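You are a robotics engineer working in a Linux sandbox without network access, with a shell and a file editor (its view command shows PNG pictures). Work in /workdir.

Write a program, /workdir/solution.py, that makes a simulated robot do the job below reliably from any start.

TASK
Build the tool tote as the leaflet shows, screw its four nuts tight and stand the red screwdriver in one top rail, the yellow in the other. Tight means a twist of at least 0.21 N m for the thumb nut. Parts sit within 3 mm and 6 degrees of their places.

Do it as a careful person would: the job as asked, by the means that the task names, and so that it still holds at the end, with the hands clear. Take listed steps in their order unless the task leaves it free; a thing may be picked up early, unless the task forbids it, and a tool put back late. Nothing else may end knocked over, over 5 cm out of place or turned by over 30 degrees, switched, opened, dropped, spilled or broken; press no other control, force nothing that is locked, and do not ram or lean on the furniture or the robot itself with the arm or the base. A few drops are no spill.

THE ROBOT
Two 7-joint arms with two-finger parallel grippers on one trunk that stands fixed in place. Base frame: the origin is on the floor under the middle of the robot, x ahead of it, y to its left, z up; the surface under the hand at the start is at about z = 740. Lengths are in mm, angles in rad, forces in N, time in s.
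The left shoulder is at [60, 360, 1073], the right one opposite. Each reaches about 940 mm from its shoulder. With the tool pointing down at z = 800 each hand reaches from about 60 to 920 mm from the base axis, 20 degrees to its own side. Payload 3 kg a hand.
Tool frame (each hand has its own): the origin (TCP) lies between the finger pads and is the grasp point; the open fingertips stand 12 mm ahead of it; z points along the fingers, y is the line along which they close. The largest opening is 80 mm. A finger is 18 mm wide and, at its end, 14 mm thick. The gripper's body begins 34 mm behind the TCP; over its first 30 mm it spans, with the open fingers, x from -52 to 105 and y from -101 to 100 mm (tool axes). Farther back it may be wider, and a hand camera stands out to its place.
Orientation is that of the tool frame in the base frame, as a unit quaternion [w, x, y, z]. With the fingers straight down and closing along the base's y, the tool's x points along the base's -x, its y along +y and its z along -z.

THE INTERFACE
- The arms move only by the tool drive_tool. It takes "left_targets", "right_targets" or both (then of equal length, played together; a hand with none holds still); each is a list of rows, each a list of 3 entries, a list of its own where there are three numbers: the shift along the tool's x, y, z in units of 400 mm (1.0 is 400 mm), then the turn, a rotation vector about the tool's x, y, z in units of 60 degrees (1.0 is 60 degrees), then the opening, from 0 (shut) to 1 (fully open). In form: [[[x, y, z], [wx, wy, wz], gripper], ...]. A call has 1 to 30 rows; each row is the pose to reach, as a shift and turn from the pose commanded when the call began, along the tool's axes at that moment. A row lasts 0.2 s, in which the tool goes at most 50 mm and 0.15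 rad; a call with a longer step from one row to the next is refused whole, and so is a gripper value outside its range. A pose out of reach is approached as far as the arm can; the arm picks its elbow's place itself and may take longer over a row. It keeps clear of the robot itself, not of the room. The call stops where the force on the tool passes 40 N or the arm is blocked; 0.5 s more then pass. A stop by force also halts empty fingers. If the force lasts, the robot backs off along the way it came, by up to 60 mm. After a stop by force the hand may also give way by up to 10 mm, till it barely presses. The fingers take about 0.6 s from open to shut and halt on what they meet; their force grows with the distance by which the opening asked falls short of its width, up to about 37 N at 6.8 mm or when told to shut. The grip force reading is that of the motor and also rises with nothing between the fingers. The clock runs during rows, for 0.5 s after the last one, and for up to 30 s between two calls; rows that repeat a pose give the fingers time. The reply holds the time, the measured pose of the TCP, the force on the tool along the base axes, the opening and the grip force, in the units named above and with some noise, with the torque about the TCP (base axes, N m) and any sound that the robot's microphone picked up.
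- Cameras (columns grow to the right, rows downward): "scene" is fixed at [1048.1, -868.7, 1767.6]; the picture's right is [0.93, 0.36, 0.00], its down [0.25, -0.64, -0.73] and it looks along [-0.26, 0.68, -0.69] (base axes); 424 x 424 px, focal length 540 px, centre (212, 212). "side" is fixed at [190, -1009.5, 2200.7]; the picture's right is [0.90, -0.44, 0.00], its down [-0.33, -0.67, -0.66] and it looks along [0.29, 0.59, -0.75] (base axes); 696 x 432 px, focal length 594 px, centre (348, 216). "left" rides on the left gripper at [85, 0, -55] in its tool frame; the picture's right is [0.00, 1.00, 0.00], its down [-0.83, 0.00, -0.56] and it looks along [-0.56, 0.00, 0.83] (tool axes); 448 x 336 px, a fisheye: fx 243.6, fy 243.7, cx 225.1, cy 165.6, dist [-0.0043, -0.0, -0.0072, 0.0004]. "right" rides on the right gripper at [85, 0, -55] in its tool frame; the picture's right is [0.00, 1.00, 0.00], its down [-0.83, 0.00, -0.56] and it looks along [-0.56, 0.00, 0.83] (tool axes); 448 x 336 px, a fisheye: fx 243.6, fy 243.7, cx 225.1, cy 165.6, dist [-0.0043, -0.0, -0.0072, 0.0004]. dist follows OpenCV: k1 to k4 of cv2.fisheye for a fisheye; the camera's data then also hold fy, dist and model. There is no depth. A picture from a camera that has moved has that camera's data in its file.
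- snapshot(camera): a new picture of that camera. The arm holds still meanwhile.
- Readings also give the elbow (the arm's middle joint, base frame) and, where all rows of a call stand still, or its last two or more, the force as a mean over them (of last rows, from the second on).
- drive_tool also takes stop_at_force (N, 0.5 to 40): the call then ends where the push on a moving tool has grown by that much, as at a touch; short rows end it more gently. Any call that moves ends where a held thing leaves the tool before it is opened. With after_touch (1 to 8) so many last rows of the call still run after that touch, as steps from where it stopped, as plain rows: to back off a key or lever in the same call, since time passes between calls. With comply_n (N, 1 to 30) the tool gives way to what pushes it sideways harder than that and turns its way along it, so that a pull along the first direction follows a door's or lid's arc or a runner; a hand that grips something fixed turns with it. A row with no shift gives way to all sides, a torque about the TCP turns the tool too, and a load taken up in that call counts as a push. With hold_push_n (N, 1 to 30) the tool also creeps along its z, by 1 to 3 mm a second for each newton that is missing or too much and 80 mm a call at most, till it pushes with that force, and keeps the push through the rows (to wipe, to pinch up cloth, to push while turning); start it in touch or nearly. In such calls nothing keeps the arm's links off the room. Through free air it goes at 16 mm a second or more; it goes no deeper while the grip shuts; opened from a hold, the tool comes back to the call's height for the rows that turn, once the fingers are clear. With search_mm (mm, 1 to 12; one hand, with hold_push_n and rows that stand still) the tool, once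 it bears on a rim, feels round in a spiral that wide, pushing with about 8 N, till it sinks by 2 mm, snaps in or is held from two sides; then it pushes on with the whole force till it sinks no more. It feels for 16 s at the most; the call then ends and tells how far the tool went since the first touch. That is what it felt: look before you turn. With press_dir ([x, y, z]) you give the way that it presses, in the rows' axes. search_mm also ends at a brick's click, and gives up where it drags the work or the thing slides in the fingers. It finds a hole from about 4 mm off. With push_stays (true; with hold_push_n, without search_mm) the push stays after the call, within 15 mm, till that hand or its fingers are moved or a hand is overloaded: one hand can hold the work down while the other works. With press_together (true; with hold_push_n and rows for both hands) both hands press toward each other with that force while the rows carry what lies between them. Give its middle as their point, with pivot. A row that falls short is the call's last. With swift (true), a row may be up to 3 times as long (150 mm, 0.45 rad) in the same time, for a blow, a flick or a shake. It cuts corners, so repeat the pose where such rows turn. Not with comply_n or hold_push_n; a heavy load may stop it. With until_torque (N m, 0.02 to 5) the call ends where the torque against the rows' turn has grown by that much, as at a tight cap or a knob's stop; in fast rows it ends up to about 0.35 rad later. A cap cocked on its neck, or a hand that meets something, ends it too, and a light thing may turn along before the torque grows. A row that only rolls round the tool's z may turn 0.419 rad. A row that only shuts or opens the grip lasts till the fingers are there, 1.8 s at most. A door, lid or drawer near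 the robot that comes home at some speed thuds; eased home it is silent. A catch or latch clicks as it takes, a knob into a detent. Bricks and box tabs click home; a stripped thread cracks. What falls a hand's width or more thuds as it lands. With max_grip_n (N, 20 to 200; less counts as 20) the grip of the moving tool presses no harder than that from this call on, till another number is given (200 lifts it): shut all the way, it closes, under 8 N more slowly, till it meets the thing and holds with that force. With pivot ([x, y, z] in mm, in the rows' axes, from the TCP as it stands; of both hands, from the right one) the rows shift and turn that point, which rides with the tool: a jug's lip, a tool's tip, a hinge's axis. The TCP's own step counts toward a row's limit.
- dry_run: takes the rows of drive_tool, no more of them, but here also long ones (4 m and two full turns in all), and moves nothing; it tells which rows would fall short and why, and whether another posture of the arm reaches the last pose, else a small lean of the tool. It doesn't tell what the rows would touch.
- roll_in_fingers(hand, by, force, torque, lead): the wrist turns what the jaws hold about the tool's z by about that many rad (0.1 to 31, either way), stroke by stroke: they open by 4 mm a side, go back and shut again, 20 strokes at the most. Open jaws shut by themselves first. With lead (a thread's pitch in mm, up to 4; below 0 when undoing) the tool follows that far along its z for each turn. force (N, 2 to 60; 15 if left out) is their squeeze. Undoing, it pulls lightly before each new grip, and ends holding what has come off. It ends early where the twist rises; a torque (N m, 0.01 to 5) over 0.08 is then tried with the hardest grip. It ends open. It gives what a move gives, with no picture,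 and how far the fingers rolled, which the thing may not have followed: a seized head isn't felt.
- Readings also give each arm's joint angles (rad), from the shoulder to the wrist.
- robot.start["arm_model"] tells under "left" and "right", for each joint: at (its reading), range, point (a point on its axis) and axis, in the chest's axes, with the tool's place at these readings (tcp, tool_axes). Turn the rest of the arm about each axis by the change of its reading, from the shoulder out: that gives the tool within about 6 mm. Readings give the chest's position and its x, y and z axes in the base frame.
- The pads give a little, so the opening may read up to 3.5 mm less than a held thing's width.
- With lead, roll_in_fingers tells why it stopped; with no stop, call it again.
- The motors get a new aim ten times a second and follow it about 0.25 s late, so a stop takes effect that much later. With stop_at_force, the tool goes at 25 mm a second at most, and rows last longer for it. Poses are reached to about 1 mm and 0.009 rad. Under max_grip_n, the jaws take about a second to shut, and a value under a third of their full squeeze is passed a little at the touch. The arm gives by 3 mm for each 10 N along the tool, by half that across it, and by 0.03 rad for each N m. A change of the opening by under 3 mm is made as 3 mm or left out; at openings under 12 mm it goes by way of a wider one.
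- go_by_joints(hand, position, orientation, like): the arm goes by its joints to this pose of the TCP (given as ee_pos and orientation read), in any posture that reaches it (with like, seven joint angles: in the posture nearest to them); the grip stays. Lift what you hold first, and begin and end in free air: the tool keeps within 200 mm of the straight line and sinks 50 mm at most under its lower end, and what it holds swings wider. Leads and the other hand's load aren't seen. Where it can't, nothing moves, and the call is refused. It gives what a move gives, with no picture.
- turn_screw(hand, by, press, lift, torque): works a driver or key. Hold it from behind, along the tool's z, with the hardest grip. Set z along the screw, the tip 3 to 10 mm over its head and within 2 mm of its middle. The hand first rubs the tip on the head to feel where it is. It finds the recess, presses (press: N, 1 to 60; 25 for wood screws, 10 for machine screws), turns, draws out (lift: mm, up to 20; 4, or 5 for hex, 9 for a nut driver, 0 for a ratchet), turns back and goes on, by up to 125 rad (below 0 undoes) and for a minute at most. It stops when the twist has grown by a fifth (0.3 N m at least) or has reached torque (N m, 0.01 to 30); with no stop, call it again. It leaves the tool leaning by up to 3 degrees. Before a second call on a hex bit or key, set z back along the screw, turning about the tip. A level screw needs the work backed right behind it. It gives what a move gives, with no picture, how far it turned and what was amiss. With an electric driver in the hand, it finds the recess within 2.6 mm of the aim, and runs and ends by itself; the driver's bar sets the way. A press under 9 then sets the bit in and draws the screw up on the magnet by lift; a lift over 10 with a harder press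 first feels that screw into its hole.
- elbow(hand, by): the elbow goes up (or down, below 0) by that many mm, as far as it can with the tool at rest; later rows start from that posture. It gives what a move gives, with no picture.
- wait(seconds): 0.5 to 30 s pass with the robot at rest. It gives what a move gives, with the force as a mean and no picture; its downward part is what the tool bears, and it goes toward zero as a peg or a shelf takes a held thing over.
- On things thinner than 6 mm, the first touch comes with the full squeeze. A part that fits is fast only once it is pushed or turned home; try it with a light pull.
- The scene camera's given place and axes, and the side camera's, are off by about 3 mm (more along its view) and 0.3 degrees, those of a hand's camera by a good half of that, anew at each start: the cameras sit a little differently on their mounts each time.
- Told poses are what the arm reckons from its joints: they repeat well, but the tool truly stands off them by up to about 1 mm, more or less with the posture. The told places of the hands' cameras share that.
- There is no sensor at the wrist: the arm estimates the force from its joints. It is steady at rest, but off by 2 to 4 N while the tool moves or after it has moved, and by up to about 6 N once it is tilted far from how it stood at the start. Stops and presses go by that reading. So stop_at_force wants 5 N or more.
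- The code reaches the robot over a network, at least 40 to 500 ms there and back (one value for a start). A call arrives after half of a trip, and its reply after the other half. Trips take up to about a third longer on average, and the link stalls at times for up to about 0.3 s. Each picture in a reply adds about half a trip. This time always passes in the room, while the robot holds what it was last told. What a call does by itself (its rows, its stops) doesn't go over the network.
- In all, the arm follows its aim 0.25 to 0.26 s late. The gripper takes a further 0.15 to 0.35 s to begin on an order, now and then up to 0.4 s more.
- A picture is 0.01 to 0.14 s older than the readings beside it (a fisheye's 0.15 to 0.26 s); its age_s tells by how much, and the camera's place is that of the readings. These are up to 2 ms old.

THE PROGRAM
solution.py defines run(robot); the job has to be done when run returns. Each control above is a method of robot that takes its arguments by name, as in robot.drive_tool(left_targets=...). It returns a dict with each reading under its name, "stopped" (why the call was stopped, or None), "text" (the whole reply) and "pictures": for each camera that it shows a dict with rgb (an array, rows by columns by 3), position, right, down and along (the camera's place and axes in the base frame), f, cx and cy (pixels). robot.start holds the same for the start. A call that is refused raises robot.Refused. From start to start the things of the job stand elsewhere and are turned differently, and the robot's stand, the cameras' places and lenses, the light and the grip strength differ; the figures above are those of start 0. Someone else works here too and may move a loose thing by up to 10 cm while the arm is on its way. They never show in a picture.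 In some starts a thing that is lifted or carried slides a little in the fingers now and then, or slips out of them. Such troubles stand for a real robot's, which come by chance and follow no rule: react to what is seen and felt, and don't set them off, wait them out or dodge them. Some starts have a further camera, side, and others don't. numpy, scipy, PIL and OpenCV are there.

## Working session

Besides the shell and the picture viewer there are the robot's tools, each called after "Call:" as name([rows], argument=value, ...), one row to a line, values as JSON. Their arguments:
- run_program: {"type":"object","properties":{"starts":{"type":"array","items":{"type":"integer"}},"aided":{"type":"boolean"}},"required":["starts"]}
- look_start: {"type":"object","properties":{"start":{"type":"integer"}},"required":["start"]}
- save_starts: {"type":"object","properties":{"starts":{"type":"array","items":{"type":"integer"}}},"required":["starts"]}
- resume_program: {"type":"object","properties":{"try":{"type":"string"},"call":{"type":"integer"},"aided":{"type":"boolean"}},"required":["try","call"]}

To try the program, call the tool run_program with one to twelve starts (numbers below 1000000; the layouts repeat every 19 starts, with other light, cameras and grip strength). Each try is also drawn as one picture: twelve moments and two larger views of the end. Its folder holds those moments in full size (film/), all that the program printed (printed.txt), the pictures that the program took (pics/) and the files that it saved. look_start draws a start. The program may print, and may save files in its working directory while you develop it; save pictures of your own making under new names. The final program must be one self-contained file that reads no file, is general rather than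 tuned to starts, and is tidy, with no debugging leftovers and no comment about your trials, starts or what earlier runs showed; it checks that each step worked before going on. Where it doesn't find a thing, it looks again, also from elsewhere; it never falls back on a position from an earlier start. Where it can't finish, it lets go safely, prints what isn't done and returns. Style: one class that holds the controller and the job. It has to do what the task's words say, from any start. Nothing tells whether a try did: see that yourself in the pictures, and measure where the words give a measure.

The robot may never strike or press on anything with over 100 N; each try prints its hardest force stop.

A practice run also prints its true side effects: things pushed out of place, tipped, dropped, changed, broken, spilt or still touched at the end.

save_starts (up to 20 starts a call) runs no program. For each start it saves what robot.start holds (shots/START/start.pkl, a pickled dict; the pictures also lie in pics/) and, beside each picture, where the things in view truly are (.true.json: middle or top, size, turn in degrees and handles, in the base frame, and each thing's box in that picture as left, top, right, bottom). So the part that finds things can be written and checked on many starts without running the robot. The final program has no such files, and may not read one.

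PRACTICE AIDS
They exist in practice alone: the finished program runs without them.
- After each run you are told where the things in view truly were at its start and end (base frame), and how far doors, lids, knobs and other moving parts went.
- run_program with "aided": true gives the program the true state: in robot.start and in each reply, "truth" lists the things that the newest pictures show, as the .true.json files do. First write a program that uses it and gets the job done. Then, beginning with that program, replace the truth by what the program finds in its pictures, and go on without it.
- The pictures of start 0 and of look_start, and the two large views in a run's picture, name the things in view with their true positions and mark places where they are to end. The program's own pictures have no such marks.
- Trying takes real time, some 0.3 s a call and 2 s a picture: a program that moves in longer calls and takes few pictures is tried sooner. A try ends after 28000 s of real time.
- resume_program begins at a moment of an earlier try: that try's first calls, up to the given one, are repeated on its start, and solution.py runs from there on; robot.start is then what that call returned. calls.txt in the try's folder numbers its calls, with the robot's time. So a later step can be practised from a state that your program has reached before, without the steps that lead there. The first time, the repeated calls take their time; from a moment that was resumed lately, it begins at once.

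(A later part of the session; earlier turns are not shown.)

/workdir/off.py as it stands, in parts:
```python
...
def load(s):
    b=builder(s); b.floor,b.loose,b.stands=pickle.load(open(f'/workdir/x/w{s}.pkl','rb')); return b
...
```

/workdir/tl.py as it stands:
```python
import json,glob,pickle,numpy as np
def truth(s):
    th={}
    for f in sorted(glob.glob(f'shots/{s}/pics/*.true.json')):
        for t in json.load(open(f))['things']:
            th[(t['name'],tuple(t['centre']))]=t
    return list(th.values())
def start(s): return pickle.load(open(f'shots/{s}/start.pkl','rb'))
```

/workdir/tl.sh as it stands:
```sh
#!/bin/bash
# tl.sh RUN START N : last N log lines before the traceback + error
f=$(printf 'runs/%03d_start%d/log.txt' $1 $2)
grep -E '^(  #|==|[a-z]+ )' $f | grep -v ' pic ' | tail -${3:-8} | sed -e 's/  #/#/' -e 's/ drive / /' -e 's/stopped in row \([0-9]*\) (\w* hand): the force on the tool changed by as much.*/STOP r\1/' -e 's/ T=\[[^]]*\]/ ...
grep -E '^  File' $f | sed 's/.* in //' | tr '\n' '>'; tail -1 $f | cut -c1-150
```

```bash
cd /workdir; ls runs | tr '\n' ' '; grep -h "left the tool" runs/*/log.txt | cut -c1-330; cat off.py | head -60
python - <<'E'
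import glob,pickle,numpy as np,os
# did anything move by itself between the first picture and the 24th (survey only) in earlier aided runs?
for d in sorted(glob.glob('runs/0*_start*')):
    if not os.path.exists(d+'/p022.pkl'): continue
    seen={}; out={}
    for f in sorted(glob.glob(d+'/p0[0-2]?.pkl'))[:25]:
        try: t=pickle.load(open(f,'rb'))[3]
        except Exception: t=None
        for o in t or []:
            k=o.get('name'); p=o.get('middle') or o.get('top')
            if p is None: continue
            p=np.array(p)
            if k in seen and np.linalg.norm(p-seen[k])>3: out[k]=(f[-7:-4],(p-seen[k]).round())
            seen[k]=p
    print(d[5:],out if out else '-',end='; ')
E
```

```text
002_start0 003_start0 004_start0 004_start1 004_start2 004_start3 004_start4 004_start5 004_start6 004_start7 004_start8 004_start9 005_start10 005_start11 005_start12 005_start13 005_start14 005_start15 005_start16 005_start17 005_start18 006_start0 007_start10 007_start15 007_start16 008_start19 008_start20 008_start21 008_start22 008_start27 008_start29 008_start33 008_start37 009_start0 010_start0 011_start11 011_start13 011_start15 011_start3 012_start11 012_start13 012_start15 012_start3 013_start3 014_start11 014_start13 014_start15 014_start3 015_start11 015_start13 015_start15 015_start3 016_start3 017_start3 018_start3 019_start3   #91 t=190.0 drive r [20, 7] p=[647.7, 112.7, 860.2] F=[0.0, 0.0, 0.9] T=[-0.11, -0.13, 0.21] w=0.0 g=23.7 stopped in row 14 (right hand): the held thing left the tool; the commanded pose is now the measured one stopped in row 14 (right hand): the held thing left the tool; the commanded pose is now the measured one
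  #139 t=231.4 drive r [16] p=[864.7, -148.0, 833.1] F=[-0.8, 1.9, -1.3] T=[-0.23, 0.06, -0.13] w=0.0 g=31.8 stopped in row 1 (right hand): the held thing left the tool; the commanded pose is now the measured one stopped in row 1 (right hand): the held thing left the tool; the commanded pose is now the measured one
  #496 t=834.2 drive r [15, 0.3] p=[653.1, -129.1, 860.2] F=[0.2, 1.1, 3.2] T=[-0.05, 0.2, 0.23] w=0.0 g=33.9 stopped in row 4 (right hand): the held thing left the tool; the commanded pose is now the measured one stops so far: 1, the hardest at 40 N stopped in row 4 (right hand): the held thing left the tool; the commanded pose
  #498 t=839.9 drive r [16, 0.3] p=[652.8, -129.2, 860.2] F=[1.8, -0.3, 0.7] T=[0.04, 0.24, 0.18] w=0.0 g=34.3 stopped in row 8 (right hand): the held thing left the tool; the commanded pose is now the measured one stops so far: 1, the hardest at 40 N stopped in row 8 (right hand): the held thing left the tool; the commanded pos
import glob,pickle,json,sys,time
exec(''.join(open(f).read() for f in sorted(glob.glob('/workdir/src/*.py'))))
from tl import truth,start
def svrun(s): return f'runs/{"004" if s<10 else "005"}_start{s}'
CAM_IN_TOOL=np.eye(4); CAM_IN_TOOL[:3,:3]=np.array([[0,1,0],[-.8275,0,-.5614],[-.5614,0,.8275]]).T; CAM_IN_TOOL[:3,3]=(85,0,-55)
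def oldview(run,n,mount=np.eye(4)):
    p,l=pickle.load(open(f'{run}/{n}.pkl','rb'))
    v=make_view(p,79.9,mount); v.tool=v.told@inv(CAM_IN_TOOL); return v
def R(n,s): return f'/workdir/runs/{n:03d}_start{s}'
def pv(run,k,mount=np.eye(4)):
    p,cam,l,tr=pickle.load(open(f'{run}/p{k:03d}.pkl','rb'))
    v=make_view(p,l[cam+'_gripper_width'],mount); v.truth=tr; v.cam=cam; v.last=l; v.raw=p['rgb']
    w,*xyz=l[cam+'_orientation']; v.tool=pose(*l[cam+'_ee_pos']); v.tool[:3,:3]=Rotation.from_quat([*xyz,w]).as_matrix()
    return v
def tpose(t,dyaw=0): return pose(t['centre'][0],t['centre'][1],t['foot_top_z'][0],t['yaw']+dyaw)
def draw(v,items=(),sc=3,others=(),gamma=.8):
    im=cv2.resize((255*(getattr(v,'raw',v.rgb)[:,:,::-1].clip(0,255)/255)**gamma).astype(np.uint8),None,fx=sc,fy=sc,interpolation=cv2.INTER_CUBIC)
    for i,(shape,T) in enumerate(items):
        A=inv(v.pose)@T
        e=seen_edges(v,shape,A,screens_for(v,list(others)+[it for j,it in enumerate(items) if j!=i]))
        for a,b in pixels(v,carry(A,e)):
            a,b=a+.3*(b-a),a+.7*(b-a)
            cv2.line(im,tuple(np.rint(((a+.5)*sc-.5)*16).astype(int)),tuple(np.rint(((b+.5)*sc-.5)*16).astype(int)),(255,0,255),1,cv2.LINE_AA,4)
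    return im
def mont(ims,ncol,name='v/a.png'):
    ims=list(ims)
    while len(ims)%ncol: ims.append(ims[0]*0)
    cv2.imwrite('/workdir/'+name,np.vstack([np.hstack(ims[i:i+ncol]) for i in range(0,len(ims),ncol)]))
np.set_printoptions(precision=2,suppress=True,linewidth=170)
class Fake:
    def __init__(s,st): s.start=st
def builder(s=0): return ToteBuilder(Fake(start(s%19)))
if __name__=='__main__':
    n,s,sc,nc=int(sys.argv[1]),int(sys.argv[2]),float(sys.argv[3]),int(sys.argv[4])
    mont([draw(pv(R(n,s),int(k)),sc=sc) for k in sys.argv[5:]],nc)

COL={'floor':(90,160,210),'post':(60,60,60),'short':(0,150,0),'long':(0,150,0),'divider':(0,110,190),'handle':(200,0,0),'rail':(0,120,255),'nut':(0,0,0),'red':(0,0,255),'yellow':(0,200,230),'rack':(200,200,200),'block':(170,170,170)}
def plot(items,title='',sc=.42,extra=()):
    im=np.full((int(560*sc),int(1240*sc),3),255,np.uint8)
    P=lambda p: np.c_[(660-p[:,1])*sc,(1030-p[:,0])*sc].round().astype(np.int32)
    for y in (360,-360): cv2.circle(im,tuple(P(np.array([[60,y]]))[0].tolist()),int(800*sc),(225,225,225),1)
    cv2.line(im,*[tuple(q) for q in P(np.array([[515,700],[515,-700]])).tolist()],(180,180,180))
    for k,T in sorted(items,key=lambda i:i[0] not in('rack','block','floor')):
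        cv2.fillConvexPoly(im,cv2.convexHull(P(carry(T,SKINS[k]))),COL[k])
    for k,T in extra: cv2.polylines(im,[cv2.convexHull(P(carry(T,SKINS[k])))],True,(255,0,255))
    cv2.putText(im,title,(4,14),0,.5,(0,0,0)); im[-1]=0; im[:,-1]=0
    return im
def load(s):
    b=builder(s); b.floor,b.loose,b.stands=pickle.load(open(f'/workdir/x/w{s}.pkl','rb')); return b
def fk(st,hand,q):
    m=st['arm_model'][hand]; chest=np.eye(4); chest[:3,:3]=np.array(st['chest axes']).T; chest[:3,3]=st['chest position']
    T=chest.copy(); out=[]
    for p,a,at,qq in zip(m['point'],m['axis'],m['at'],q):
        p=np.array(p,float); a=np.array(a,float); out.append((carry(T,p),T[:3,:3]@a))
        T=T@pose(*p)@twist([0,0,0,*np.degrees(a*(qq-at))])@pose(*-p)
    return out,carry(T,m['tcp'])
007_start10 -; 007_start15 -; 007_start16 -; 008_start19 -; 008_start20 -; 008_start21 -; 008_start22 -; 008_start27 -; 008_start29 -; 008_start33 -; 008_start37 -; 012_start11 -; 012_start13 -; 012_start15 -; 012_start3 -; 014_start11 -; 014_start13 -; 014_start15 -; 014_start3 -; 015_start11 -; 015_start13 -; 015_start15 -; 015_start3 -; 016_start3 -; 018_start3 -; 019_start3 -; 
```

```bash
cd /workdir; python - <<'E'
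import glob,pickle,numpy as np,os
t=pickle.load(open('runs/015_start3/p000.pkl','rb'))[3]; print(t[0] if t else t)
for d in sorted(glob.glob('runs/0*_start*')):
    if not os.path.exists(d+'/p022.pkl') or d>'runs/016': continue
    seen={}; out={}; n=0
    for f in sorted(glob.glob(d+'/p0[0-2]?.pkl'))[:26]:
        try: t=pickle.load(open(f,'rb'))[3]
        except Exception: t=None
        for o in t or []:
            k=o.get('name'); p=o.get('centre')
            if p is None: continue
            p=np.array(p); n+=1
            if k in seen and np.linalg.norm(p-seen[k])>3: out[k]=(f[-7:-4],(p-seen[k]).round())
            seen[k]=p
    print(d[5:],n,out if out else '-',end='; ')
E
for s in 11 13 15; do echo; echo S$s; ./tl.sh 15 $s 4 140; done
```

```text
{'name': 'tote floor', 'centre': [720.0, 44.0, 793.0], 'size': [274.0, 164.0, 107.0], 'yaw': 175.0, 'tilt': 0, 'foot_top_z': [740.0, 847.0]}
007_start10 416 {'slotted corner post': ('025', array([-69.,  16.,   0.])), 'long side board': ('025', array([63.,  5.,  0.])), 'short end board': ('025', array([-11., 139.,   0.])), 'notched divider': ('025', array([-12., 143.,   0.])), 'top rail': ('025', array([  17., -356.,    0.])), 'short screwdriver': ('025', array([21., 85.,  0.]))}; 007_start15 416 {'slotted corner post': ('025', array([-226.,  278.,   14.])), 'long side board': ('025', array([61., 14.,  0.])), 'short end board': ('025', array([-30., 137.,   0.])), 'notched divider': ('025', array([-31., 140.,   0.])), 'top rail': ('025', array([-12., -91.,   0.])), 'short screwdriver': ('025', array([10., 88.,  0.]))}; 007_start16 416 {'slotted corner post': ('025', array([-61., 306.,   0.])), 'long side board': ('025', array([63., -4.,  0.])), 'short end board': ('025', array([  9., 140.,   0.])), 'notched divider':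 ('025', array([  9., 144.,   0.])), 'top rail': ('025', array([ -34., -135.,    0.])), 'short screwdriver': ('025', array([ 0., 88.,  0.]))}; 008_start19 368 {'slotted corner post': ('022', array([-140.,  376.,    0.])), 'long side board': ('022', array([62., 11.,  0.])), 'short end board': ('022', array([-27., 138.,   0.])), 'notched divider': ('022', array([-27., 142.,   0.])), 'top rail': ('022', array([158.,  23.,   0.])), 'short screwdriver': ('022', array([-43.,  76.,   0.]))}; 008_start20 368 {'slotted corner post': ('022', array([ 219., -298.,    0.])), 'long side board': ('022', array([ 62., -10.,   0.])), 'short end board': ('022', array([ 23., 138.,   0.])), 'notched divider': ('022', array([ 23., 142.,   0.])), 'top rail': ('022', array([  22., -129.,    0.])), 'short screwdriver': ('022', array([18., 85.,  0.]))}; 008_start21 368 {'slotted corner post': ('022', array([ -12., -348.,    0.])), 'long side board': ('022', array([63., 10.,  0.])), 'short end board': ('022', array([-21., 138.,   0.])), 'notched divider': ('022', array([-22., 143.,   0.])), 'top rail': ('022', array([ 54., -72.,   0.])), 'short screwdriver': ('022', array([ 2., 88.,  0.]))}; 008_start22 368 {'slotted corner post': ('022', array([-126.,   -2.,    0.])), 'long side board': ('022', array([63., -2.,  0.])), 'short end board': ('022', array([  4., 140.,   0.])), 'notched divider': ('022', array([  4., 144.,   0.])), 'top rail': ('022', array([ 24., -70.,   0.])), 'short screwdriver': ('022', array([ 4., 88.,  0.]))}; 008_start27 368 {'slotted corner post': ('022', array([-285., -339.,    0.])), 'long side board': ('022', array([61., 13.,  0.])), 'short end board': ('022', array([-31., 137.,   0.])), 'notched divider': ('022', array([-31., 140.,   0.])), 'top rail': ('022', array([ 162.,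 -263.,    0.])), 'short screwdriver': ('022', array([ 2., 88.,  0.]))}; 008_start29 368 {'slotted corner post': ('022', array([-69.,  16.,   0.])), 'long side board': ('022', array([63.,  5.,  0.])), 'short end board': ('022', array([-11., 139.,   0.])), 'notched divider': ('022', array([-12., 143.,   0.])), 'top rail': ('022', array([  17., -356.,    0.])), 'short screwdriver': ('022', array([21., 85.,  0.]))}; 008_start33 368 {'slotted corner post': ('022', array([-50., -88.,   0.])), 'long side board': ('022', array([ 62., -12.,   0.])), 'short end board': ('022', array([ 26., 138.,   0.])), 'notched divider': ('022', array([ 26., 141.,   0.])), 'top rail': ('022', array([ 230., -229.,    0.])), 'short screwdriver': ('022', array([39., 79.,  0.]))}; 008_start37 368 {'slotted corner post': ('022', array([  43., -393.,    0.])), 'long side board': ('022', array([62., 10.,  0.])), 'short end board': ('022', array([-22., 138.,   0.])), 'notched divider': ('022', array([-23., 142.,   0.])), 'top rail': ('022', array([ 167., -221.,    0.])), 'short screwdriver': ('022', array([-26.,  84.,   0.]))}; 012_start11 416 {'slotted corner post': ('025', array([ 142., -243.,    0.])), 'long side board': ('025', array([61., 17.,  0.])), 'short end board': ('025', array([-38., 135.,   0.])), 'notched divider': ('025', array([-39., 139.,   0.])), 'top rail': ('025', array([ -46., -102.,    0.])), 'short screwdriver': ('025', array([35., 80.,  0.]))}; 012_start13 416 {'slotted corner post': ('025', array([192., 302.,   0.])), 'long side board': ('025', array([63., -4.,  0.])), 'short end board': ('025', array([  9., 140.,   0.])), 'notched divider': ('025', array([ 10., 143.,   0.])), 'top rail': ('025', array([ -65., -132.,    0.])), 'short screwdriver': ('025', array([-21.,  85.,   0.]))};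 012_start15 416 {'slotted corner post': ('025', array([-192., -258.,    0.])), 'long side board': ('025', array([61., 14.,  0.])), 'short end board': ('025', array([-30., 137.,   0.])), 'notched divider': ('025', array([-31., 140.,   0.])), 'top rail': ('025', array([-12., -91.,   0.])), 'short screwdriver': ('025', array([10., 88.,  0.]))}; 012_start3 416 {'slotted corner post': ('025', array([-126.,   -2.,    0.])), 'long side board': ('025', array([63., -2.,  0.])), 'short end board': ('025', array([  4., 140.,   0.])), 'notched divider': ('025', array([  4., 144.,   0.])), 'top rail': ('025', array([ 24., -70.,   0.])), 'short screwdriver': ('025', array([ 4., 88.,  0.]))}; 014_start11 416 {'slotted corner post': ('025', array([ 142., -243.,    0.])), 'long side board': ('025', array([61., 17.,  0.])), 'short end board': ('025', array([-38., 135.,   0.])), 'notched divider': ('025', array([-39., 139.,   0.])), 'top rail': ('025', array([ -46., -102.,    0.])), 'short screwdriver': ('025', array([35., 80.,  0.]))}; 014_start13 416 {'slotted corner post': ('025', array([192., 302.,   0.])), 'long side board': ('025', array([63., -4.,  0.])), 'short end board': ('025', array([  9., 140.,   0.])), 'notched divider': ('025', array([ 10., 143.,   0.])), 'top rail': ('025', array([ -65., -132.,    0.])), 'short screwdriver': ('025', array([-21.,  85.,   0.]))}; 014_start15 416 {'slotted corner post': ('025', array([-192., -258.,    0.])), 'long side board': ('025', array([61., 14.,  0.])), 'short end board': ('025', array([-30., 137.,   0.])), 'notched divider': ('025', array([-31., 140.,   0.])), 'top rail': ('025', array([-12., -91.,   0.])), 'short screwdriver': ('025', array([10., 88.,  0.]))}; 014_start3 416 {'slotted corner post': ('025', array([-126.,   -2.,    0.])),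 'long side board': ('025', array([63., -2.,  0.])), 'short end board': ('025', array([  4., 140.,   0.])), 'notched divider': ('025', array([  4., 144.,   0.])), 'top rail': ('025', array([ 24., -70.,   0.])), 'short screwdriver': ('025', array([ 4., 88.,  0.]))}; 015_start11 416 {'slotted corner post': ('025', array([ 142., -243.,    0.])), 'long side board': ('025', array([61., 17.,  0.])), 'short end board': ('025', array([-38., 135.,   0.])), 'notched divider': ('025', array([-39., 139.,   0.])), 'top rail': ('025', array([ -46., -102.,    0.])), 'short screwdriver': ('025', array([35., 80.,  0.]))}; 015_start13 416 {'slotted corner post': ('025', array([192., 302.,   0.])), 'long side board': ('025', array([63., -4.,  0.])), 'short end board': ('025', array([  9., 140.,   0.])), 'notched divider': ('025', array([ 10., 143.,   0.])), 'top rail': ('025', array([ -65., -132.,    0.])), 'short screwdriver': ('025', array([-21.,  85.,   0.]))}; 015_start15 416 {'slotted corner post': ('025', array([-192., -258.,    0.])), 'long side board': ('025', array([61., 14.,  0.])), 'short end board': ('025', array([-30., 137.,   0.])), 'notched divider': ('025', array([-31., 140.,   0.])), 'top rail': ('025', array([-12., -91.,   0.])), 'short screwdriver': ('025', array([10., 88.,  0.]))}; 015_start3 416 {'slotted corner post': ('025', array([-126.,   -2.,    0.])), 'long side board': ('025', array([63., -2.,  0.])), 'short end board': ('025', array([  4., 140.,   0.])), 'notched divider': ('025', array([  4., 144.,   0.])), 'top rail': ('025', array([ 24., -70.,   0.])), 'short screwdriver': ('025', array([ 4., 88.,  0.]))}; 
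S11
#89 t=185.3 r [2] p=[647.9,111.8,917.7] F=[-0.3,0.2,-1.3] w=29.8 g=30.8 
#90 t=186.6 r [2] p=[647.8,111.8,917.5] F=[-0.3,0.2,-1.3] w=29.8 g=31.0 
#91 t=190.0 r [20,7] p=[647.7,112.7,860.2] F=[0.0,0.0,0.9] w=0.0 g=23.7 stopped in row 14 (right hand): the held thing left the tool; the co
ine 1580,in step
put_in>feel>drive>check_grip>

S13
#461 t=854.0 r [5] p=[553.5,-100.3,884.7] F=[0.0,-0.9,-1.1] w=64.4 g=0.1 
tote right [-0.25  0.66  0.05  0.05  0.06 -0.31] 0.54 [0.12 0.09 0.14 0.07 0.08 0.04]
seated rail [ 0.71 -0.49 -1.19 -0.65  0.08 -0.04] 0.93 [0.22 0.14 0.29 1.   0.42 0.13]
== ck18 call 462 t=854.0 built 13 cpu 32
run>step>screw_on>swing>

S15
#137 t=229.6 r [2] p=[864.9,-148.3,805.7] F=[-0.7,1.8,-0.5] w=29.8 g=40.9 
#138 t=230.7 r [3] p=[864.8,-148.5,827.5] F=[-0.3,1.5,-2.1] w=30.5 g=0.1 
#139 t=231.4 r [16] p=[864.7,-148.0,833.1] F=[-0.8,1.9,-1.3] w=0.0 g=31.8 stopped in row 1 (right hand): the held thing left the tool; the c
n bring_over
travel>drive>check_grip>
```

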